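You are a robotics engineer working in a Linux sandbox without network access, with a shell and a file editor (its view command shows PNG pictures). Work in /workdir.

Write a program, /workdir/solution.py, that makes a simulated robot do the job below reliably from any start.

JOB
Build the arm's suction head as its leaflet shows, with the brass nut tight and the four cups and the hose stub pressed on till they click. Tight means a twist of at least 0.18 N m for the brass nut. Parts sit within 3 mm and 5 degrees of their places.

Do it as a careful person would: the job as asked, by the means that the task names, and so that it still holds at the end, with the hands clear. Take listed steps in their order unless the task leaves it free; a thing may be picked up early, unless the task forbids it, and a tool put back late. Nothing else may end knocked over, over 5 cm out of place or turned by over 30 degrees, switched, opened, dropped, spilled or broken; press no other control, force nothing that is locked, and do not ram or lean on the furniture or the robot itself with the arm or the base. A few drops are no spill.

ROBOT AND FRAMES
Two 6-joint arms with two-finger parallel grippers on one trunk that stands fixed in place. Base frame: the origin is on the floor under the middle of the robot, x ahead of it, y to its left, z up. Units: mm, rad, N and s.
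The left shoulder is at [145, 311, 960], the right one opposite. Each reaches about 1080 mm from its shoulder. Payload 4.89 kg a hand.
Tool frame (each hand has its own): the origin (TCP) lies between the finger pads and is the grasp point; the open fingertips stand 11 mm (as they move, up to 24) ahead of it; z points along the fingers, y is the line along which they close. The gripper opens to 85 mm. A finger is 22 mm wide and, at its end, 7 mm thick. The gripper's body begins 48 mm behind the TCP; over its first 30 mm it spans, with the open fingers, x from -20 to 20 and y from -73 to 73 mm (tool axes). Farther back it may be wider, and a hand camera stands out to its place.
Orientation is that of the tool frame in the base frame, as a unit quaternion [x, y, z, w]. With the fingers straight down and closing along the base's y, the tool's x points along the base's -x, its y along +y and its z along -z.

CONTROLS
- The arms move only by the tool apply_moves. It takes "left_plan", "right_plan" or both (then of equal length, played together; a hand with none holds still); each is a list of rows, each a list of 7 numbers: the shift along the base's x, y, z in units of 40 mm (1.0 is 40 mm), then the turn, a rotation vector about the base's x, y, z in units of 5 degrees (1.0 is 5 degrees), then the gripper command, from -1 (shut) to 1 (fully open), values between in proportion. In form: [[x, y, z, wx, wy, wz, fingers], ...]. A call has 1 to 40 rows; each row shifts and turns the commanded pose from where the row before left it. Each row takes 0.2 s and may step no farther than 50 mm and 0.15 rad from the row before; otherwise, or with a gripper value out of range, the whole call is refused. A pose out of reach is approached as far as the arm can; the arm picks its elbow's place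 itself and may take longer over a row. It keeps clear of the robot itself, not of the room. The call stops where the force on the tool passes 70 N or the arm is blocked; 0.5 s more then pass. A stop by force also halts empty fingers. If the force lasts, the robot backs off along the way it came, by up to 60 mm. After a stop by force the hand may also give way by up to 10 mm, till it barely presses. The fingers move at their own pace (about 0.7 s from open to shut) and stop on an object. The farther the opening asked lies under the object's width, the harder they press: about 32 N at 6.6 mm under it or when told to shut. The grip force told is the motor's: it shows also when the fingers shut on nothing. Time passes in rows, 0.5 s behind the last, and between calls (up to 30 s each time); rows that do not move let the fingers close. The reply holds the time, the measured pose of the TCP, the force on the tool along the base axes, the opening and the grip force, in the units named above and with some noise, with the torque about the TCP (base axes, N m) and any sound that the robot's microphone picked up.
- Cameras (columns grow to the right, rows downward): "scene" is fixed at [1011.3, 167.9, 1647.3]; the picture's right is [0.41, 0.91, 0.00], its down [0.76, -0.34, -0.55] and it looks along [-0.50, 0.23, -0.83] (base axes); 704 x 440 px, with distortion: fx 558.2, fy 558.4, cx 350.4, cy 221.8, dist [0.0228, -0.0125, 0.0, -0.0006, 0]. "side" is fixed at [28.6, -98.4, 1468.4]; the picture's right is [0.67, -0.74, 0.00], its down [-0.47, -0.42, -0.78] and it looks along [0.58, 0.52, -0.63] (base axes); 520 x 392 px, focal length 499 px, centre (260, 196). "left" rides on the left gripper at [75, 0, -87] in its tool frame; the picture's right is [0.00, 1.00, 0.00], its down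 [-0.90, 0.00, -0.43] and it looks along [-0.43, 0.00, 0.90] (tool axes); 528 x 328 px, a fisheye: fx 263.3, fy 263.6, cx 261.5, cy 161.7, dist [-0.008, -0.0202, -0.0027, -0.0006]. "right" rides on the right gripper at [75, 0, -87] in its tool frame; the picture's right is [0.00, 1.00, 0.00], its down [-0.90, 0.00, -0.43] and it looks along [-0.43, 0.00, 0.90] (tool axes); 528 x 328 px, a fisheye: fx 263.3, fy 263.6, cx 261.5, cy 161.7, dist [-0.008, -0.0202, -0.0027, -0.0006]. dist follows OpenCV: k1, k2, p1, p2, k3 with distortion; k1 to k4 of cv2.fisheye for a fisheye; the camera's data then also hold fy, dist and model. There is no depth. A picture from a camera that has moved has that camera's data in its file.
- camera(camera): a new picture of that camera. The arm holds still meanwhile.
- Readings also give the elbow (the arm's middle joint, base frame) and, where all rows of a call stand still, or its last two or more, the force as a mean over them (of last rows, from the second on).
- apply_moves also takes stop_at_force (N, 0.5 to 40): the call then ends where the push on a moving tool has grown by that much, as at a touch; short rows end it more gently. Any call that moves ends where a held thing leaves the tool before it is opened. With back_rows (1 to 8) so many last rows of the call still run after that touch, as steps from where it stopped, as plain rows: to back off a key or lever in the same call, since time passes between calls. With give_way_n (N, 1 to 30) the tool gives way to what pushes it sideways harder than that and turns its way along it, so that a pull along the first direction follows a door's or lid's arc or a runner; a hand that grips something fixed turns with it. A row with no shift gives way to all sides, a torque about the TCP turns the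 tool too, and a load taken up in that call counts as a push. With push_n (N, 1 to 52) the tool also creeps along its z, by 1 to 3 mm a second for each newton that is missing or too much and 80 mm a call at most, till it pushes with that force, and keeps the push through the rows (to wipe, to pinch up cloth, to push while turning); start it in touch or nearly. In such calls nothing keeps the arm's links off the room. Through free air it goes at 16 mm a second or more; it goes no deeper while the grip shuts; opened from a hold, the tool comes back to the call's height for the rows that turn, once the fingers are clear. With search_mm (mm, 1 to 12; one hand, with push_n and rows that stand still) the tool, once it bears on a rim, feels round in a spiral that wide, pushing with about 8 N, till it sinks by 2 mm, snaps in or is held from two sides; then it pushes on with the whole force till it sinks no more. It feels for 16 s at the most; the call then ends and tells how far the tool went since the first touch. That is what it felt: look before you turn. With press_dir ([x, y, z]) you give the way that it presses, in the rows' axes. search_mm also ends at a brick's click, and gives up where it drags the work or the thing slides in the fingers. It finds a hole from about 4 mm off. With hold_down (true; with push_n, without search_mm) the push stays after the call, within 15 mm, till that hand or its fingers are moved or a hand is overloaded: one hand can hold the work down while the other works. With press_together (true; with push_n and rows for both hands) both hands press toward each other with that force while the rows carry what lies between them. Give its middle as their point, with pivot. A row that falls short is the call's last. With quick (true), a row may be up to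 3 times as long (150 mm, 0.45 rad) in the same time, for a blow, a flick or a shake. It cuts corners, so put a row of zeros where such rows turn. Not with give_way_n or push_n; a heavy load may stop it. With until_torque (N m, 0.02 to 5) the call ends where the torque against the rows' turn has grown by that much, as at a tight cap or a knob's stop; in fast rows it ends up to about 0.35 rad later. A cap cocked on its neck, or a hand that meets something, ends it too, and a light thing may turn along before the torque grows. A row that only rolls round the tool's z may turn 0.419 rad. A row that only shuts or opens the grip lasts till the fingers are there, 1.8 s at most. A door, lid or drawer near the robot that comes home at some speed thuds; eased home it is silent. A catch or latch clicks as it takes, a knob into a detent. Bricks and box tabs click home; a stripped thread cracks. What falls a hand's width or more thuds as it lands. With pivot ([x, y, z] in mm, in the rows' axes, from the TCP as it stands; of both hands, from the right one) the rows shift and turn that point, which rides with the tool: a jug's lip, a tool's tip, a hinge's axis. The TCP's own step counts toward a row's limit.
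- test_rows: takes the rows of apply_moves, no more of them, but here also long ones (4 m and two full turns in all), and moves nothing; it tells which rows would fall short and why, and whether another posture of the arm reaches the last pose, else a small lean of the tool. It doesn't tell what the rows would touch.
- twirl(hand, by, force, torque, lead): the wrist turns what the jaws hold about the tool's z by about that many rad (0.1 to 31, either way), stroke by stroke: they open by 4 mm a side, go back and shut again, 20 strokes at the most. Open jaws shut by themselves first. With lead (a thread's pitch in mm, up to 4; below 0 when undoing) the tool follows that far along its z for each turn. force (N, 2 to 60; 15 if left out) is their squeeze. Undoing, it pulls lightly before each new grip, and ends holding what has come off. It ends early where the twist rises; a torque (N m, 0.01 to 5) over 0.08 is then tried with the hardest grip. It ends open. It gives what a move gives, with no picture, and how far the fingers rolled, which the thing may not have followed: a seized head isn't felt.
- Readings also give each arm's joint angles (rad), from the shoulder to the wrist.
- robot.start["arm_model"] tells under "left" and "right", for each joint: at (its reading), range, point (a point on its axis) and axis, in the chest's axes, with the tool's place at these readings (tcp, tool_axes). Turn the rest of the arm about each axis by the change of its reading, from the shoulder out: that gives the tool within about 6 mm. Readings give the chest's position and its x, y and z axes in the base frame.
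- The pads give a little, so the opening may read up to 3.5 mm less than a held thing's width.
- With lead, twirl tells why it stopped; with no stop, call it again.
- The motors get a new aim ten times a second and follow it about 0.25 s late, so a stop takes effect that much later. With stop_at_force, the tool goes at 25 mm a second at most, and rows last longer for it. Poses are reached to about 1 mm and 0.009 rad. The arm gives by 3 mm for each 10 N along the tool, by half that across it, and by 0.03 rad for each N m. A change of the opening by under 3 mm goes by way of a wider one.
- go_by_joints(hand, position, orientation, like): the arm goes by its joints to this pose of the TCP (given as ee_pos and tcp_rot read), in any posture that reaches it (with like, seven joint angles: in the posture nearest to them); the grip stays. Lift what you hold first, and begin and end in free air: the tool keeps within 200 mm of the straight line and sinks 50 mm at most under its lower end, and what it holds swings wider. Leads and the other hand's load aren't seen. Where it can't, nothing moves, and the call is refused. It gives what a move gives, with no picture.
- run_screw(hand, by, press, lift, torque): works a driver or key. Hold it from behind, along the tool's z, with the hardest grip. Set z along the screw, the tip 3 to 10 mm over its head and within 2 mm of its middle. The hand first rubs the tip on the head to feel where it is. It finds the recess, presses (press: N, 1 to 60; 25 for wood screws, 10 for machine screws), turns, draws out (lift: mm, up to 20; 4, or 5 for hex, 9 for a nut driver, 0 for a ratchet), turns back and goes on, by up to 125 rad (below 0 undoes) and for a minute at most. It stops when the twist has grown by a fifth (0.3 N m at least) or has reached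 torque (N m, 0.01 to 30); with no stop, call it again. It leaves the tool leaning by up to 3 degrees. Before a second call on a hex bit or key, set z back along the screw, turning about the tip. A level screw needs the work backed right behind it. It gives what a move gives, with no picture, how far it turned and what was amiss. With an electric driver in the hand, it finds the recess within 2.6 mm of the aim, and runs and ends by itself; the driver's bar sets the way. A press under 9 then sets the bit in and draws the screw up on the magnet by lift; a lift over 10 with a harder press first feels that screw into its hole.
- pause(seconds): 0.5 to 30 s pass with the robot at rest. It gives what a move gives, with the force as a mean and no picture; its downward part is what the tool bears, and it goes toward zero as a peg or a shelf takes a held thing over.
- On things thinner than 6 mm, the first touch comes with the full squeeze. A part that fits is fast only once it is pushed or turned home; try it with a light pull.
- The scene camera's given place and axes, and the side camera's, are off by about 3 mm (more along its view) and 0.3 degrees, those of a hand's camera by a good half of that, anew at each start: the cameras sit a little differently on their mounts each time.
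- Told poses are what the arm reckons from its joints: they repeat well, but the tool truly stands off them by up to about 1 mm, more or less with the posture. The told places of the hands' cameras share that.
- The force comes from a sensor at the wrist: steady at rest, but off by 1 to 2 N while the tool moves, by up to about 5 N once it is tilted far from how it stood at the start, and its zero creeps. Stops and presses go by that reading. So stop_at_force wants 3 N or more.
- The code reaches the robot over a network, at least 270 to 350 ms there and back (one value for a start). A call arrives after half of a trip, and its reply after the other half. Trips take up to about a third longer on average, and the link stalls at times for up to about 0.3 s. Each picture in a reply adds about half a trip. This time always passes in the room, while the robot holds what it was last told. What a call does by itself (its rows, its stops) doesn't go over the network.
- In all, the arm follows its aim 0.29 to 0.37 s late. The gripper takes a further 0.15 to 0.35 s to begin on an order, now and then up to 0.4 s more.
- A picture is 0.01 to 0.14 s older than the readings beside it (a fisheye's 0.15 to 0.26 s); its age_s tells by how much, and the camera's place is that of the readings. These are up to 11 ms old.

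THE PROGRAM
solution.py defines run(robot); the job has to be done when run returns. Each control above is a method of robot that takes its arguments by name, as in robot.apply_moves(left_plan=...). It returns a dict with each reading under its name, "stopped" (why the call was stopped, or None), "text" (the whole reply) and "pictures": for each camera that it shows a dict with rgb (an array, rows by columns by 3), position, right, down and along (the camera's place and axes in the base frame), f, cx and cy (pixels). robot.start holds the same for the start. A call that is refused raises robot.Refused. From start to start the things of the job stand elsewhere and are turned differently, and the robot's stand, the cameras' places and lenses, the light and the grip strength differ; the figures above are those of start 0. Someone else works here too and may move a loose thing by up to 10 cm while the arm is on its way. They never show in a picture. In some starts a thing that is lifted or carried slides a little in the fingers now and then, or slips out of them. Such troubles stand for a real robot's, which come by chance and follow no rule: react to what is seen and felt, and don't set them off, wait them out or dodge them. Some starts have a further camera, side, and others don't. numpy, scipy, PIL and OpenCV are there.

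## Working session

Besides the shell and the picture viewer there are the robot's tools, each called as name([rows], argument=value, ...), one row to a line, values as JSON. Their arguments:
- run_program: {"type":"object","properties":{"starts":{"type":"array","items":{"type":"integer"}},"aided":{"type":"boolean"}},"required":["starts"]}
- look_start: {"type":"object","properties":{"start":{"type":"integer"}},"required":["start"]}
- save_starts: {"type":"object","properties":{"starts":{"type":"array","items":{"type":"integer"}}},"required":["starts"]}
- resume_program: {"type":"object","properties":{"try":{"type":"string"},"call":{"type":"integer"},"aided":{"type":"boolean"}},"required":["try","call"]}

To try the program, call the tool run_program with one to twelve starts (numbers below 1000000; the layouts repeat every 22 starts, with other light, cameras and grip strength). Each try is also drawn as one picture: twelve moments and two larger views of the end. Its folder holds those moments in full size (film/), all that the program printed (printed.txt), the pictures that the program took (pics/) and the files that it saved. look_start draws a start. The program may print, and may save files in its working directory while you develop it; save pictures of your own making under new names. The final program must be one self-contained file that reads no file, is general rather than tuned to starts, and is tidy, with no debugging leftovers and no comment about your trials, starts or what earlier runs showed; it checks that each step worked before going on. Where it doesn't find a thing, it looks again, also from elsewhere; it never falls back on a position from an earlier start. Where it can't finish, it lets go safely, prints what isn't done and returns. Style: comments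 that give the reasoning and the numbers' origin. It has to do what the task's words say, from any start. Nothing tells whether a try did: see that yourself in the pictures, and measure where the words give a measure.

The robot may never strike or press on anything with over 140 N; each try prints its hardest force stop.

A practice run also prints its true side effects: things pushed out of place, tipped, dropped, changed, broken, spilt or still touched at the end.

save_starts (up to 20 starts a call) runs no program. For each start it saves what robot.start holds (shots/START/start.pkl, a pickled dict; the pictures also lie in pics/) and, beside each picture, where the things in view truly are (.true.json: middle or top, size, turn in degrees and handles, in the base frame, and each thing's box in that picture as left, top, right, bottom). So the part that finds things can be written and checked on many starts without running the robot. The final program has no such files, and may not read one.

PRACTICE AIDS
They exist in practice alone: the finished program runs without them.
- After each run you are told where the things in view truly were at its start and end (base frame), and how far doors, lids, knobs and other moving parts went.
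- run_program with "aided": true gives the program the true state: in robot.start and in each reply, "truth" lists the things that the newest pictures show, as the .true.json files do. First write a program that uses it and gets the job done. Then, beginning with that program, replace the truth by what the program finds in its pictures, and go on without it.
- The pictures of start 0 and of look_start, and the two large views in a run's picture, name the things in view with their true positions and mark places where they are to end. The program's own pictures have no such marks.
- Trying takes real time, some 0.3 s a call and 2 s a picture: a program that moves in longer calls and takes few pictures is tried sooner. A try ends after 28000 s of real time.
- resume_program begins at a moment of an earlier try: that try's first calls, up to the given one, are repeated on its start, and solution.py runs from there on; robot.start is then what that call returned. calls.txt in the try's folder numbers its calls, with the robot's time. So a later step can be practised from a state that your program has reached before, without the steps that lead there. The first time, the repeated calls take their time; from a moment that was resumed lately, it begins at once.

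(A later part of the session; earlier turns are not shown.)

```bash
cd /workdir; wc -l src/*.py; cat src/5_job.py
```

```text
  302 src/1_shapes.py
  207 src/2_fit.py
  325 src/3_find.py
  167 src/4_arm.py
  716 src/5_job.py
 1717 total


# ---------------------------------------------------------------- the job

STEPS = [(BODY, None), (STUB, SPIGOT), *[(part, (0, 0)) for part in (IMPELLER, SEAL, FILTER, COVER, CROSS, LIGHT, NUT)],
         *[(CUP, pin) for pin in PINS]]
ALL_ROUND = np.radians(np.arange(0, 360, 7.5))
NEAREST, WORKING_REACH, BRACING_REACH = 350.0, 828.0, 1095.0
LEVEL = np.array([3, 3, 0.01, 1e-3, 1e-3, 0.1])
IN_PADS = np.array([5, 1, 4, 0.04, 0.15, 0.05])
SEATED = np.array([0.4, 0.4, 0.4, 0.01, 0.01, 0.1])
ASKEW = np.array([1, 1, 1, 0.05, 0.05, 1e-3])
SEAL_LEAN = 36
PITCH, TIGHT, FIRM = 1.25, 0.18, 0.25
CROSS_LEAD = np.radians(2.0)


def grasp(thing, yaw, lean):
    """The tool pose for taking a thing. On an upright part a leaning hand pinches with the low corner of its pads."""
    part, rest, pose = thing.part, thing.rest, tool((0, 0, 0), yaw, lean)
    if rest.tilt:
        pose = pose.shifted(thing.pose.out(rest.hold * UP) - pose.out([0, 0, tip_reach(rest.width) - 5]))
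        return pose.shifted(max(BENCH + 2 - hand_shape(rest.width).lowest(pose), 0) * UP)
    inset = 3 if lean and part is not SEAL else 0
    pinch = thing.pose.p + part.tips * UP - part.aside * flat(yaw + np.pi / 2) - inset * flat(yaw)
    return pose.shifted(pinch - pose.out([-11 * bool(lean), 0, tip_reach(part.width)]))


class Load:
    """A part in a hand. held is its pose in the tool frame, taken the same at the moment of gripping."""

    def __init__(self, arm, thing, view):
        self.arm, self.thing, self.part, self.width = arm, thing, thing.part, thing.rest.width
        self.held = self.taken = view.tool.inverse() @ thing.pose
        self.lean, self.snapshot, self.fast = lean_of(view.tool), Snapshot(view, self.part, thing.pose), False
        fit = Fit([view], self.part, thing.pose, IN_PADS, reach=1, axes=view.tool.R)
        self.bias = fit.good * (view.tool.into(fit.pose.p) - self.held.p)

    @property
    def pose(self):
        return self.arm.pose @ self.held

    @property
    def there(self):
        return self.arm.opening > 0.4 * self.width

    def seen_in(self, view):
        return [(self.part, view.tool @ self.held)]

    def check(self):
        if not self.there or abs(self.arm.opening - self.width) > 5:
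            raise Trouble(f'the {self.part.name} is not in the fingers')

    def measure(self, view, others):
        """Sees how the part sits in the fingers now. Between flat pads it can slide down, aside and tip.
        False if it has moved and cannot be made out."""
        if not self.there:
            self.check()
        expected = view.tool @ self.held
        if self.snapshot.matches(view):
            fit = Fit([view], self.part, expected, LEVEL, others, reach=1.5)
            note('held', fit, (fit.pose.p - expected.p).round(2))
            if fit.good and fit.pose.near(expected, 3.5 if self.part is SEAL else 0.8, 0.1):
                self.held = view.tool.inverse() @ fit.pose
            return True
        tip = tip_reach(self.width) * UP
        guesses = [view.tool @ Pose(tip + drop * UP, spin([0, tilt, 0])) @ self.taken.shifted(-tip)
                   for drop in (-12, -6, 0, 5, 10, 16) for tilt in np.radians([0, -9, 9, -20, 20, -32, 32, -45, 45])]
        fit = max((Fit([view], self.part, guess, IN_PADS, others, (9, 1), view.tool.R) for guess in guesses),
                  key=lambda f: f.weight)
        note('SLID', fit, (fit.pose.p - expected.p).round(2), self.bias.round(2))
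        if fit.good:
            self.held = (view.tool.inverse() @ fit.pose).shifted(-self.bias)
            self.snapshot = Snapshot(view, self.part, fit.pose)
        return fit.good

    def check_unmoved(self, view, others):
        if not (self.measure(view, others) and self.held.near(self.taken, 6, 0.06)):
            raise Trouble(f'the {self.part.name} has slid in the fingers')


class Job:
    def __init__(self, robot):
        self.robot, self.bench, self.load = robot, Bench(), None
        self.builder, self.helper = Arm(robot, 'left'), Arm(robot, 'right')
        self.parked, self.at_head = set(), False

    # ---- getting about

    def best_pose(self, arm, poses, opening, but=None):
        """Of the tool poses in reach, the one with the most room round it and the least turning, as (room, pose)."""
        points = self.bench.obstacles(poses[0].p, but)
        close = points[np.linalg.norm(points - poses[0].p, axis=1) < 260]
        hand, palm = hand_shape(opening, CAMERA_CASE), Shape([*PALM, CAMERA_CASE])
        other = self.helper if arm is self.builder else self.builder
        parked = other.posture(other.parking)[3]
        now, rated = sum(arm.posture(arm.pose)[:2]), [(-np.inf, -np.inf, None)]
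        for pose in poses:
            heading, roll, slack, wrist = arm.posture(pose)
            if (abs(roll) < arm.LAST_JOINT - 0.1 and min(slack, arm.posture(pose.shifted(115 * UP))[2]) > 15
                    and np.linalg.norm((wrist[:, None] - parked)[..., :2], axis=2).min() > 150
                    and not any(pose.near(failed.shifted((pose.p - failed.p) * UP), 40, 0.4) for failed in arm.beyond)):
                tall = points[points[:, 2] > wrist[:, 2].min() - 80]
                room = min(hand.distance(pose.into(close)).min(initial=15), palm.lowest(pose) - BENCH - 3,
                           np.linalg.norm(tall[:, None] - wrist, axis=2).min(initial=wrist[:, 2].min() - BENCH) - 62)
                rated.append((room - 0.8 * abs(heading + roll - now) - 0.3 * roll ** 2, room, pose))
        return max(rated, key=lambda r: r[0])[1:]

    def safe_level(self, pose):
        """How high the tool has to be in this pose. A load is kept just over the loose parts, so that it cannot fall
        far, until it nears the body. 21 mm over that is more than it could slide in the fingers."""
        hang, standing = hand_shape(0, CAMERA_CASE).lowest(pose), self.bench.standing()
        clear = 21 + max([BENCH + BODY.height] + [p.p[2] + part.height for part, p in self.bench.head()])
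        if self.load:
            part, at = self.load.part, pose @ self.load.held
            hang = min(hang, part.lowest(at))
            room = part.radius + 100 + 300 * (abs(lean_of(pose)) > 0.65)
            if all(np.hypot(*(p.p - at.p)[:2]) > room for other, p in standing if other is BODY):
                clear = BENCH + 14 + max([CUP.height] + [t.part.height for t in self.bench.loose if t.part is not BODY])
        return clear + pose.p[2] - hang

    def travel(self, arm, goal):
        """To over a goal, rising wherever the way calls for it. A hand that leans far is set upright for the way."""
        for other in {self.builder, self.helper} - {arm} - self.parked:
            self.park(other)
        self.parked.discard(arm)

        def at(pose, level):
            return pose.shifted((level - pose.p[2]) * UP)

        start, level, way = arm.pose, arm.pose.p[2], []
        upright = [tool(pose.p, pose.yaw) for pose in (start, goal) if lean_of(pose) > 0.65 and goal is not start]
        high = max(level, self.safe_level(start))
        poses = arm.path(at(start, high), [at(pose, high) for pose in upright + [goal]], 25 if self.load else 45)
        for here, there in zip(poses, poses[1:]):
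            needed = max(self.safe_level(here), self.safe_level(there), goal.p[2])
            if needed > level + 3:
                level = needed
                way.append(at(here, level))
            way.append(at(there, level))
        end = max(self.safe_level(goal), goal.p[2])
        arm.go(*way, *[at(goal, end)] * bool(level > end + 3), settle=2)

    def rise(self, arm):
        self.travel(arm, arm.pose)

    def park(self, arm):
        """Straight up and then back; if the other arm is in the way of that, away from it first."""
        try:
            arm.go(arm.pose.shifted(max(OVER_ALL - arm.pose.p[2], 0) * UP), arm.parking)
        except Trouble:
            arm.go(arm.pose.shifted([0, 150 * arm.side, 0]), arm.parking)
        self.parked.add(arm)

    # ---- finding

    def wanted(self):
        return [part for part, _ in STEPS[len(self.bench.head()):]]

    def known(self, part):
        return [thing for thing in self.bench.loose if thing.part is part]

    def looks_round(self, arm, p):
        """Pictures of a place from three sides, from high enough to show a hand's width round it."""
        for roll in (0, 2, -2):
            yaw = arm.easy_yaw(p) + roll
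            self.travel(arm, tool(p + 190 * UP - 30 * flat(yaw), yaw))
            yield arm.look()

    def scene(self):
        return View(self.robot.camera(camera='scene')['pictures']['scene'])

    def overviews(self):
        """Pictures of the whole bench: the scene camera's with the arms out of the way, then the hand's from high up."""
        arm, places = self.builder, self.bench.grid[self.bench.outside < 14]
        for each in {self.builder, self.helper} - self.parked:
            self.park(each)
        yield self.scene()
        for shift in ((0, 0), (-130, 130), (130, -130), (-130, -130), (130, 130)):
            p = np.append(places.mean(axis=0) + shift, OVER_ALL)
            self.travel(arm, tool(p, arm.easy_yaw(p)))
            yield arm.look()

    def search(self, part):
        """Looks over the whole bench again for a part, standing or fallen."""
        bench = self.bench
        bench.fallen.add(part)
        for view in self.overviews():
            for thing in bench.survey(view, self.wanted()):
                if thing.part is part and all(np.linalg.norm(thing.place - other.place) > 25 for other in bench.loose):
                    bench.loose.append(thing)
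            if self.known(part):
                return
        raise Trouble(f'the {part.name} is nowhere to be seen')

    def grasp_ways(self, rest):
        """The ways to take a part that rests so, the best first, as (arm, lean in degrees, turns from its own yaw)."""
        builder, helper = self.builder, self.helper
        if rest.tilt:
            ways = [(-30, [0]), (-20, [0]), (-25, [-12, 12]), (50, [180]), (0, [0, 180]), (0, [-12, 12, 168, 192]),
                    (25, [0, 180]), (25, [-12, 12, 168, 192])]
            return [(arm, lean, np.radians(turns) if rest.lying else ALL_ROUND)
                    for lean, turns in ways for arm in (builder, helper)]
        ways = [(builder, 0), (builder, 15), (builder, 25), (helper, 0), (helper, 15), (helper, 25), (builder, 35), (helper, 35)]
        if rest.part is SEAL:
            ways = [(builder, SEAL_LEAN), (helper, SEAL_LEAN)]
        return [(arm, lean, ALL_ROUND) for arm, lean in ways]

    def rate_grasp(self, thing, arm, lean, turns):
        poses = [grasp(thing, thing.yaw + turn, np.radians(lean)) for turn in turns]
        return *self.best_pose(arm, poses, thing.rest.width + 16, thing), arm

    def plan_grasp(self, thing):
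        """The arm and pose to take a thing with. The pose is None if it is out of reach."""
        plans = []
        for way in self.grasp_ways(thing.rest):
            plans.append(self.rate_grasp(thing, *way))
            if plans[-1][0] > (-3 if thing.brought and not thing.rest.tilt else 2):
                break
        _, pose, arm = max(plans, key=lambda plan: plan[0])
        note('plan', thing.part.name, arm.name, pose and np.degrees(lean_of(pose)), 'room', _, 'distance', arm.distance(thing.place))
        return arm, pose

    def approach(self, part):
        """Brings a hand over the part and measures it there. Returns the thing, the arm and the pose to take it in."""
        bench = self.bench
        for _ in range(10):
            if not self.known(part):
                self.search(part)
            thing = min(self.known(part), key=lambda t: self.builder.distance(t.place) - 1000 * t.brought)
            arm, pose = self.plan_grasp(thing)
            before = Thing(thing.rest, thing.pose)
            if pose:
                arm.asked = thing.rest.width + 16
                self.travel(arm, pose)
            if pose and bench.recognise(arm.look(), thing):
                turn = wrap(thing.yaw - before.yaw) if thing.rest.tilt else 0
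                pose = grasp(thing, pose.yaw + turn, lean_of(pose) if thing.rest.tilt or lean_of(pose) > 0.1 else 0)
                room, _ = self.best_pose(arm, [pose], arm.asked, thing)
                moved = np.linalg.norm(thing.place - before.place) + 50 * abs(turn)
                if thing.rest is before.rest and moved < (25 if room > 2 else 3):
                    return thing, arm, pose
            elif not pose or not any(bench.recognise(view, thing) for view in self.looks_round(arm, before.place)):
                bench.loose.remove(thing)
                bench.mistaken.append((part, before.place))
        raise Trouble(f'the {part.name} could not be found')

    # ---- taking and setting down

    def take(self, thing, arm, pose):
        """Looks once more from just above the thing, then goes down on it by feel and grips it."""
        part, others = thing.part, self.bench.standing(thing)
        top = thing.pose.out(part.skin)[:, 2].max()
        arm.go(pose.shifted((top + 10 - hand_shape(thing.rest.width).lowest(pose)) * UP), settle=2)
        fit = locate(arm.look(), part, [thing.pose], others, 4)
        note('close', fit)
        if not fit.good:
            raise Trouble(f'the {part.name} is no longer where it was seen')
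        goal = pose.p + fit.pose.out(part.middle) - thing.pose.out(part.middle)
        thing.pose, = turned(fit.pose, [thing.rest.lying * wrap(pose.yaw - thing.yaw, np.pi)], thing.rest.hold * UP)
        self.grip(thing, arm, goal)

    def grip(self, thing, arm, goal):
        part, others = thing.part, self.bench.standing(thing)
        touched = arm.feel(goal - arm.pose.p, 5)
        if arm.pose.p[2] > goal[2] + (2 if touched else 4):
            arm.beyond += [arm.pose] * (not touched)
            raise Trouble(f'the fingers do not get down to the {part.name}')
        arm.grip(0)
        view = arm.look()
        gripped = Fit([view], part, thing.pose, others=others, reach=5)
        note('gripped', gripped)
        thing.pose = gripped.pose if gripped.good else thing.pose
        self.bench.loose = [t for t in self.bench.loose if t is not thing]
        self.load = Load(arm, thing, view)
        self.load.check()

    def take_again(self, part, pose):
        """Takes hold of a part that is on the head but not home."""
        arm, thing = self.builder, Thing(part.upright, pose)
        arm.asked = part.width + part.play
        _, goal = self.best_pose(arm, [grasp(thing, yaw, 0) for yaw in ALL_ROUND], arm.asked)
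        if goal is None:
            raise Trouble('the head is out of reach')
        self.travel(arm, goal)
        self.take(thing, arm, goal)

    def release(self):
        arm = self.load.arm
        arm.grip(self.load.width + self.load.part.play)
        self.load = None
< truncated lines 299-409 >
...)
        arm.mount = fit.mount
        return fit.pose

    # ---- building

    def see_head(self, view):
        """Measures the head in this picture and says so, or else goes to look for it from higher up."""
        if self.bench.follow_head(view, self.load.seen_in(view)):
            return True
        for view in self.looks_round(self.builder, self.bench.stacks[-1].pose.p):
            if self.bench.find_head(view, self.load.seen_in(view)):
                return False
        raise Trouble('the head is not to be seen')

    def seat(self, part, at):
        frame = self.bench.stacks[-1].pose
        return Pose.upright(*frame.out([*at, 0])[:2], BENCH + part.seat, frame.yaw + CROSS_LEAD * (part is CROSS))

    def sight(self):
        """Measures the load and the head in one picture. False if the hand had to move off to find the head."""
        view = self.builder.look()
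        self.load.check_unmoved(view, self.bench.head())
        return self.see_head(view)

    def aim(self, at):
        """Brings the load over its seat, its foot a little above the shaft, pin or spigot."""
        load = self.load
        arm, part = load.arm, load.part
        turns = np.arange(part.fold) * 2 * np.pi / part.fold if part.fold else ALL_ROUND
        for _ in range(4):
            seat = self.seat(part, at)
            _, pose = self.best_pose(arm, [place @ load.held.inverse() for place in turned(seat, turns)], part.width + 8)
            note('room', _)
            if pose is None:
                raise Trouble('the head is out of reach')
            self.travel(arm, pose)
            if not self.sight():
                continue
            foot = self.seat(part, at).p + (part.mouth + 8 - part.seat) * UP
            arm.go(arm.pose.shifted(foot - load.pose.p), step=12, settle=2, stop_at_force=8)
            if not self.sight():
                continue
            shift = (self.seat(part, at).p - load.pose.p) * [1, 1, 0]
            note('shift', shift.round(2), 'turn', np.degrees(self.skew(part, load.pose)), 'tilt', np.degrees(load.pose.tilt))
            if np.linalg.norm(shift) < 4 and load.pose.tilt < 0.05:
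                return self.line_up(shift)
        raise Trouble(f'the {part.name} could not be lined up')

    def skew(self, part, pose):
        """The turn still wanting: the cross has an arm over the lug, the light ring a lamp over each arm."""
        return wrap(self.seat(part, (0, 0)).yaw - pose.yaw, 2 * np.pi / part.fold) if part.fold else 0

    def line_up(self, shift):
        load = self.load
        load.arm.go(load.pose.nudged([*shift, 0, 0, self.skew(load.part, load.pose)]) @ load.held.inverse())

    def gap(self):
        return self.load.pose.p[2] - BENCH - self.load.part.seat

    def lower(self, within):
        """Lets the load down until it is within so many mm of its seat."""
        arm = self.builder
        for attempt in range(4):
            if attempt == 2:
                arm.push(10, search_mm=3)
            arm.feel(-(self.gap() + 5) * UP)
            self.load.check()
            note('gap', self.gap())
            if self.gap() < within:
                return
        raise Trouble(f'the {self.load.part.name} sticks {self.gap():.0f} mm above its seat')

    def snap_on(self):
        for force in (12, 18, 24):
            if not self.builder.clicked:
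                self.builder.push(force)
                note('gap', self.gap())
        if not self.builder.clicked:
            raise Trouble(f'the {self.load.part.name} did not click')

    def regrip_nut(self, height, joint):
        arm = self.builder
        arm.grip(NUT.width + 9)
        arm.play(rows_along(arm.way([arm.pose.shifted((height - arm.pose.p[2]) * UP)], 45)) + arm.rolling(arm.last_joint - joint))
        arm.grip(0)
        self.load.check()

    def reject_nut(self):
        """The nut looks alike from both sides, but upside down it finds no thread and slides to its seat."""
        load = self.load
        load.check_unmoved(load.arm.look(), self.bench.head())
        load.held, load.fast = load.held @ NUT.rests[-1].pose, False
        load.taken = load.held
        raise Trouble('the brass nut slides past the thread, so it is upside down')

    def screw_on(self):
        """Runs the nut down in strokes of nearly a turn, until it resists close to its seat."""
        arm = self.builder
        home, left, flats = arm.pose.p[2] - self.gap(), self.gap(), []
        self.load.fast = True
        for _ in range(11):
            before = arm.last_joint
            resisted = arm.play(arm.rolling(before + arm.LAST_JOINT), push_n=8, until_torque=0.08)
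            left -= PITCH * (before - arm.last_joint) / (2 * np.pi)
            flats.append(arm.opening)
            note('left', left, 'gap', self.gap())
            if self.gap() < min(left - 4.5, 1):
                self.reject_nut()
            if resisted and left < 1.5:
                return self.tighten(home, min(flats))
            self.regrip_nut(home + max(left, 0), arm.LAST_JOINT)
        raise Trouble('the brass nut does not run home')

    def grip_flats(self, home, flats, joint):
        """Grips the nut square on two of its twelve flats, with the last joint near this angle: on flats the fingers
        close farthest and hold the most twist."""
        arm = self.builder
        joint += wrap(arm.last_joint - joint, np.pi / 6)
        for back in np.radians(np.arange(0, 33, 4)):
            self.regrip_nut(home, joint + back)
            if arm.opening < flats + 0.25:
                return

    def turn_nut(self, home, flats, force, joint=0.0):
        """Short slow turns, pressing down with this force. The twist is read after each, when its peak has passed.
        Returns the twist that three readings have reached."""
        arm, highest = self.builder, [0, 0, 0]
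        for turn in range(18):
            if not turn or arm.pose.p[2] < home - 3.5 or arm.opening > flats + 0.55:
                self.grip_flats(home, flats, joint)
                arm.push(force)
            arm.play(arm.rolling(0.044, 0.022), push_n=force)
            highest = sorted(highest + [arm.twist])[1:]
            note('twist', arm.twist, arm.opening - flats, arm.pose.p[2] - home)
            if highest[0] >= FIRM:
                break
        note('tighten', arm.squeeze, force, highest)
        return highest[0]

    def plan_brace(self):
        """The helper's pose with its shut fingertips in the path of the hose stub, under the cross. None if there is none."""
        helper, middle = self.helper, self.bench.stacks[0].pose.p
        x, y, _ = helper.shoulder - middle
        poses = [tool((0, 0, 0), np.arctan2(y, x) + turn, -np.pi / 4) for turn in np.radians([0, -15, 15, -30, 30])]
        tips = [middle + 54 * flat(pose.yaw) + 35 * UP - pose.out(tip_reach(0) * UP) for pose in poses]
        room, pose = self.best_pose(helper, [pose.shifted(tip) for pose, tip in zip(poses, tips)], 0)
        note('brace', room, pose and np.degrees(pose.yaw), helper.distance(middle))
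        return pose if room > 0 else None

    def turn_braced(self, home, flats):
        """Tightens with the helper as a stop for the head, which is first turned by its nut till the stub is nearly there."""
        arm, helper, bench = self.builder, self.helper, self.bench
        self.release()
        nut = self.on_seat(NUT, (0, 0))
        if not nut:
            raise Trouble('the brass nut is not to be seen on the head')
        self.take_again(NUT, nut)
        self.load.fast, stop = True, self.plan_brace()
        if not stop:
            return 0
        by = wrap(bench.stacks[0].pose.yaw - stop.yaw - np.radians(34))
        self.regrip_nut(home, by / 2)
        arm.play(arm.rolling(by, 0.12))
        bench.move_head(*turned(bench.stacks[-1].pose, [-by]))
        along, helper.asked = stop.R[:, 2], 0.0
        self.parked.discard(helper)
        try:
            helper.go(stop.shifted(-370 * along), stop.shifted(-70 * along))
            helper.go(stop, step=10, stop_at_force=6)
            return self.turn_nut(home, flats, 3, wrap(arm.last_joint + stop.yaw - arm.pose.yaw, np.pi))
        except Trouble as trouble:
            print(f'The head could not be braced: {trouble}.')
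            return 0
        finally:
            arm.grip(NUT.width + NUT.play)
            helper.go(helper.pose.shifted(max(OVER_ALL - helper.pose.p[2], 0) / along[2] * along))
            self.park(helper)

    def tighten(self, home, flats):
        """The head turns along on the bench unless it is pressed down, and a weak grip cannot press it hard enough."""
        force = min(0.46 * self.builder.squeeze, 17)
        if self.turn_braced(home, flats) < TIGHT and self.turn_nut(home, flats, force) < TIGHT:
            raise Trouble('the brass nut does not get tight')

    def on_seat(self, part, at):
        """Looks for the part on the head: on its seat, or else higher up its shaft, pin or spigot. A seal ring let go of
        off its middle lies tipped by 8 to 16 degrees, 2 to 6 mm to its low side. Returns the pose, or None."""
        arm, bench = self.builder, self.bench
        found, surest = None, 0

        def best(guesses, spread=SEATED):
            fit = max((Fit([view], part, guess, spread, bench.head(), 2 if spread is ASKEW else 1) for guess in guesses),
                      key=lambda f: f.share * (f.count >= 20))
            shown = fit.count >= 20 and painted(view, part, fit.pose, bench.head()) > 0.4
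            note('placed', fit, (fit.pose.p - seat.p).round(1), shown)
            return fit.share * shown, Pose.upright(*fit.pose.p, lamps(view, fit.pose.p)[0] if part is LIGHT else fit.pose.yaw)

        for view in chain([arm.look()], self.looks_round(arm, bench.stacks[-1].pose.p)):
            shaft = [(part, self.seat(part, at))]
            if not (bench.follow_head(view, shaft) or bench.find_head(view, shaft)):
                continue
            seat = self.seat(part, at)
            share, seated = best(turned(seat, part.upright.turns))
            if part is SEAL:
                rival, pose = best([seat.nudged([*off * flat(low)[:2], 2.5, *tilt * flat(low + np.pi / 2)])
                                    for low in TURNS[::4] for off, tilt in ((2, 0.15), (6, 0.28))], ASKEW)
            else:
                rival, pose = best(seated.shifted(up * UP) for up in np.arange(1.5, part.mouth - part.seat, 1.5))
            if share > max(0.42, rival - 0.2):
                return seated
            if rival > max(0.5, surest):
                found, surest = pose, rival
        return found

    def sits_right(self, part, at, pose):
        x, y, z = pose.p - self.seat(part, at).p if pose else np.full(3, np.inf)
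        return np.hypot(x, y) < 2.5 and z < 4 and abs(self.skew(part, pose)) < 0.06

    def take_off_seal(self, pose):
        """Takes an askew ring just above the collar, 60 degrees round from its raised side: nearer to that, the
        inner finger would meet the shaft."""
        arm, seat = self.builder, self.seat(SEAL, (0, 0))
        x, y, _ = pose.p - seat.p
        thing, arm.asked = Thing(SEAL.upright, Pose(seat.p + [1.2 * x, 1.2 * y, 4.5])), 11.0
        yaws = np.arctan2(y, x) - np.radians([135, 150, 165])
        _, goal = self.best_pose(arm, [grasp(thing, yaw, np.radians(SEAL_LEAN)) for yaw in yaws], arm.asked)
        if goal:
            self.travel(arm, goal)
            self.grip(thing, arm, goal.p)
        raise Trouble('the seal ring lies askew')

    def put_on(self, part, at, begun):
        """Puts a part on its seat, fastens it and lets go. begun is its pose if it is on the head already."""
        if begun:
            self.take_again(part, begun)
            self.load.fast = part is NUT
            self.line_up(1.5 * bool(part.fold) * UP)
        else:
            self.at_head = self.builder.clicked = False
            self.fetch(part)
            self.at_head = True
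            self.aim(at)
        self.lower({NUT: 9, SEAL: 6, STUB: 5, CUP: 5}.get(part, 3.5))
        if part in (STUB, CUP):
            self.snap_on()
        if part is NUT and not begun and self.gap() < 3:
            self.reject_nut()
        if part is NUT:
            self.screw_on()
        self.release()

    def mount(self, part, at):
        """One step of the leaflet. After a failed try the part may be on the head already, so that is looked at first."""
        pose = self.at_head and self.on_seat(part, at)
        if pose:
            self.bench.loose = [t for t in self.bench.loose if t.part is not part or not t.brought]
        unfastened = part is NUT or part in (STUB, CUP) and not self.builder.clicked
        if unfastened or not self.sits_right(part, at, pose):
            if pose and part is SEAL:
                self.take_off_seal(pose)
            self.put_on(part, at, pose)
            pose = self.on_seat(part, at)
        if not self.sits_right(part, at, pose):
            raise Trouble(f'the {part.name} does not sit right')
        self.bench.fit_on(part, Pose.upright(*self.seat(part, at).p, pose.yaw))
        self.at_head = False

    def free_hand(self):
        """After a step that failed: what is still held goes back on the bench, and the hands go up."""
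        for _ in range(3):
            if self.load and self.load.there and not self.load.fast:
                try:
                    self.rise(self.load.arm)
                    self.set_down()
                    self.at_head = False
                except Trouble as trouble:
                    print(f'Trying another spot: {trouble}.')
        if self.load:
            if self.load.there and not self.load.fast:
                self.load.arm.feel((BENCH - self.load.part.lowest(self.load.pose)) * UP)
            self.note_loose(self.load)
            self.release()
        for arm in {self.builder, self.helper} - self.parked:
            self.rise(arm)

    def build(self):
        """Takes the steps in turn. A step that fails is begun afresh, five times at the most."""
        self.get_ready()
        for part, at in STEPS:
            note('=====', part.name)
            for tries_left in range(5, -1, -1):
                try:
                    self.place_body() if part is BODY else self.mount(part, at)
                    break
                except Trouble as trouble:
                    if not tries_left:
                        raise
                    print(f'Trying again: {trouble}.')
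                    self.free_hand()
                    self.bench.mistaken.clear()


def run(robot):
    job = Job(robot)
    try:
        job.build()
        print('The suction head is built.')
    except (Trouble, robot.Refused) as trouble:
        print(f'Giving up: {trouble}. Not done: {", ".join(part.name for part in job.wanted())}.')
    try:
        job.free_hand()
        job.park(job.builder)
    except (Trouble, robot.Refused) as trouble:
        print(f'The hands could not be drawn back: {trouble}.')
```

```bash
cd /workdir; cat /tmp/c1.py; cat dev/sub.py; cat dev/final.py; cat dev/mk.sh
```

```text
exec(open('/workdir/dev/sub.py').read())
def before(path, anchor, comment):
    s=open(path).read(); assert s.count(anchor)==1,(anchor,s.count(anchor))
    i=s.rfind('\n',0,s.index(anchor))+1; pad=s[i:len(s)-len(s[i:].lstrip(' '))]
    open(path,'w').write(s[:i]+''.join(f'{pad}# {l}\n' for l in comment.split('\n'))+s[i:])
def doc(path, anchor, words):
    s=open(path).read(); assert s.count(anchor)==1,(anchor,s.count(anchor))
    i=s.rfind('\n',0,s.index(anchor))+1; pad=s[i:len(s)-len(s[i:].lstrip(' '))]+'    '
    j=s.index(':\n',i)+2; extra='\n'*(s[i:].startswith('class') and not s[j:].startswith('\n'))
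    open(path,'w').write(s[:j]+pad+'"""'+words.replace('\n','\n'+pad)+'"""\n'+extra+s[j:])
def sub(path, old, new, n=1):
    s=open(path).read(); assert s.count(old)==n, (path, old, s.count(old)); open(path,'w').write(s.replace(old,new))
S,F,B,A,J=['/workdir/src/'+n for n in ('1_shapes.py','2_fit.py','3_find.py','4_arm.py','5_job.py')]
# builds the final solution.py (no notes, no debug harness); with a folder name, compares the code with that version
import sys,re,ast,glob
def text(d): return re.sub(r'(?m)^ *note\(.*\n','',''.join(open(f).read() for f in sorted(glob.glob(f'/workdir/{d}/[1-5]_*.py'))))
def code(s):
    t=ast.parse(s)
    for n in ast.walk(t):
        if isinstance(n,(ast.Module,ast.ClassDef,ast.FunctionDef)) and ast.get_docstring(n): n.body=n.body[1:]
    return ast.dump(t)
s=text('src')
if len(sys.argv)>1: print('same code:',code(s)==code(text(sys.argv[1])))
else: open('/workdir/solution.py','w').write(s)
print(s.count('\n'),'lines; longest',max(map(len,s.split('\n'))))
cd /workdir; python dev/build.py src/1_shapes.py src/2_fit.py src/3_find.py src/4_arm.py src/5_job.py dev/debug.py "$@"; python -m pyflakes solution.py 2>/dev/null | head
```

```bash
cd /workdir; sed -n 295,412p src/5_job.py
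```

```text
        """Leans of the hand for setting the load down, the best first: such that it stands, or is well short of the
        tilt at which it would tip over; if it lay on its head, on its side; failing all that, as it was taken."""
        load = self.load
        x, _, z = load.held.R[:, 2]
        upright = wrap(np.arctan2(x, -z) - 0.5) + 0.5
        tilts = [*load.part.tipping * np.array([0, 0.3, 0.6]), *np.radians([74, 82, 90] if load.thing.rest.tilt > 2 else [])]
        return [lean for lean in upright - np.sign(upright) * np.array(tilts) if -0.55 < lean < 1.35] + [load.lean]

    def plan_set_down(self):
        """The tool pose that puts the load on a free spot which the builder reaches well."""
        load, plans = self.load, []
        arm, part = load.arm, load.part
        needed = [(self.builder, WORKING_REACH - 25), (arm, 860)]
        wished = [(self.builder, 740)] * bool(load.thing.rest.tilt) + [(self.helper, BRACING_REACH - 25)] * (part is BODY)
        spots = next(filter(None, (self.bench.free_spots(part, load.pose.p, limits, border) for limits, border
                                   in ((needed + wished, 14), (needed + wished, 70), (needed, 70)))), [])
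        roomy = [spot for spot in spots if self.rate_grasp(Thing(part.upright, Pose(spot)), *self.grasp_ways(part.upright)[0])[0] > 4]
        for lean, spot in product(self.set_down_leans(), roomy or spots):
            poses, around = [], self.bench.obstacles(spot)
            for pose in (tool((0, 0, 0), yaw, lean) for yaw in ALL_ROUND):
                at = pose @ load.held
                poses.append(pose.shifted(spot - [*at.out(part.middle)[:2], part.lowest(at)]))
            gaps = [part.distance((pose @ load.held).into(around)).min(initial=25) for pose in poses]
            plans.append(self.best_pose(arm, [p for p, gap in zip(poses, gaps) if gap > max(gaps) - 3], load.width + 8))
            if plans[-1][0] > 4:
                break
        _, pose = max(plans, key=lambda plan: plan[0], default=(0, None))
        if pose is None:
            raise Trouble(f'there is no free spot for the {part.name}')
        note('set down', pose.p.round(), 'lean', np.degrees(lean_of(pose)), 'room', _)
        return pose

    def set_down(self):
        """Puts the load down by feel, upright if that can be done."""
        load = self.load
        arm, part = load.arm, load.part
        for _ in range(3):
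            before = load.held
            self.travel(arm, self.plan_set_down())
            seen = load.measure(arm.look(), self.bench.standing())
            if load.held.near(before, 10, 0.08):
                break
        touched = arm.feel((BENCH - 10 - part.lowest(load.pose)) * UP, 5)
        height = min(part.lowest(load.pose), hand_shape(load.width).lowest(arm.pose)) - BENCH
        note('touched at', load.pose.p, 'height', height, 'tilt', np.degrees(load.pose.tilt))
        if not load.there:
            load.check()
        if not touched or height > (12 if seen else 25):
            self.bench.shun(load.pose.p)
            raise Trouble(f'the {part.name} did not come down on bare bench')
        self.note_loose(load)
        self.release()

    def note_loose(self, load):
        """Notes where and how a load is let go of. Unless it stands well, it will be looked for in all its rests."""
        part, pose = load.part, load.pose
        rest = min(part.rests, key=lambda r: abs(r.tilt - pose.tilt)) if load.there else part.upright
        yaw = np.arctan2(pose.R[1, 2], pose.R[0, 2]) if rest.lying else pose.yaw
        self.bench.loose.append(Thing.at(rest, pose.out(part.middle), yaw, brought=True))
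        if not load.there or pose.tilt > 0.1:
            self.bench.fallen.add(part)

    def fetch(self, part):
        """Ends with the part in the builder's hand. One that it cannot take upright is first stood up or brought nearer."""
        for _ in range(6):
            thing, arm, pose = self.approach(part)
            self.take(thing, arm, pose)
            if arm is self.builder and not thing.rest.tilt and (lean_of(pose) < 0.1 or part is SEAL):
                return
            self.set_down()
        raise Trouble(f'the {part.name} could not be stood up within reach')

    # ---- getting ready

    def get_ready(self):
        bench, view = self.bench, View(self.robot.start['pictures']['scene'])
        bench.loose = bench.survey(view, self.wanted())
        bench.map(view)
        bench.mark_patch()
        self.builder, self.helper = sorted((self.builder, self.helper), key=lambda arm: sum(
            12 * (arm.distance(t.place) > WORKING_REACH) if t.part is BODY else arm.distance(t.place) > 885
            for t in bench.loose))
        note('builder', self.builder.name, [(t.part.name[:4], *map(int, t.pose.p[:2])) for t in bench.loose])

    def place_body(self):
        for attempt in range(3):
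            thing, arm, pose = self.approach(BODY)
            self.bench.map(self.scene())
            if (NEAREST < self.builder.distance(thing.place) < WORKING_REACH
                    and (attempt or self.helper.distance(thing.place) < BRACING_REACH)):
                self.bench.fit_on(BODY, self.calibrate(thing.pose))
                return self.bench.loose.remove(thing)
            self.take(thing, arm, pose)
            self.set_down()
        raise Trouble('the head body could not be brought within reach')

    def calibrate(self, body):
        """Finds how the builder's camera sits on its mount, from six pictures of the body. Returns the body's pose."""
        arm, views = self.builder, []
        for roll, height, back in ((0, 140, 0), (0, 200, 0), (2, 140, 0), (2, 140, 55), (-2, 140, 55), (-2, 200, -20)):
            yaw = arm.easy_yaw(body.p) + roll
            self.travel(arm, tool(body.p + height * UP - back * flat(yaw), yaw))
            views.append(arm.look())
        fit = Fit(views, BODY, body, reach=10, calibrate=True)
        fit = Fit(views, BODY, fit.pose, reach=2, calibrate=True)
        note('calibrated', fit, fit.mount.round(4))
        if fit.share < 0.75:
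            raise Trouble('the pictures of the head body do not agree')
        arm.mount = fit.mount
        return fit.pose

    # ---- building

    def see_head(self, view):
        """Measures the head in this picture and says so, or else goes to look for it from higher up."""
        if self.bench.follow_head(view, self.load.seen_in(view)):
            return True
        for view in self.looks_round(self.builder, self.bench.stacks[-1].pose.p):
```

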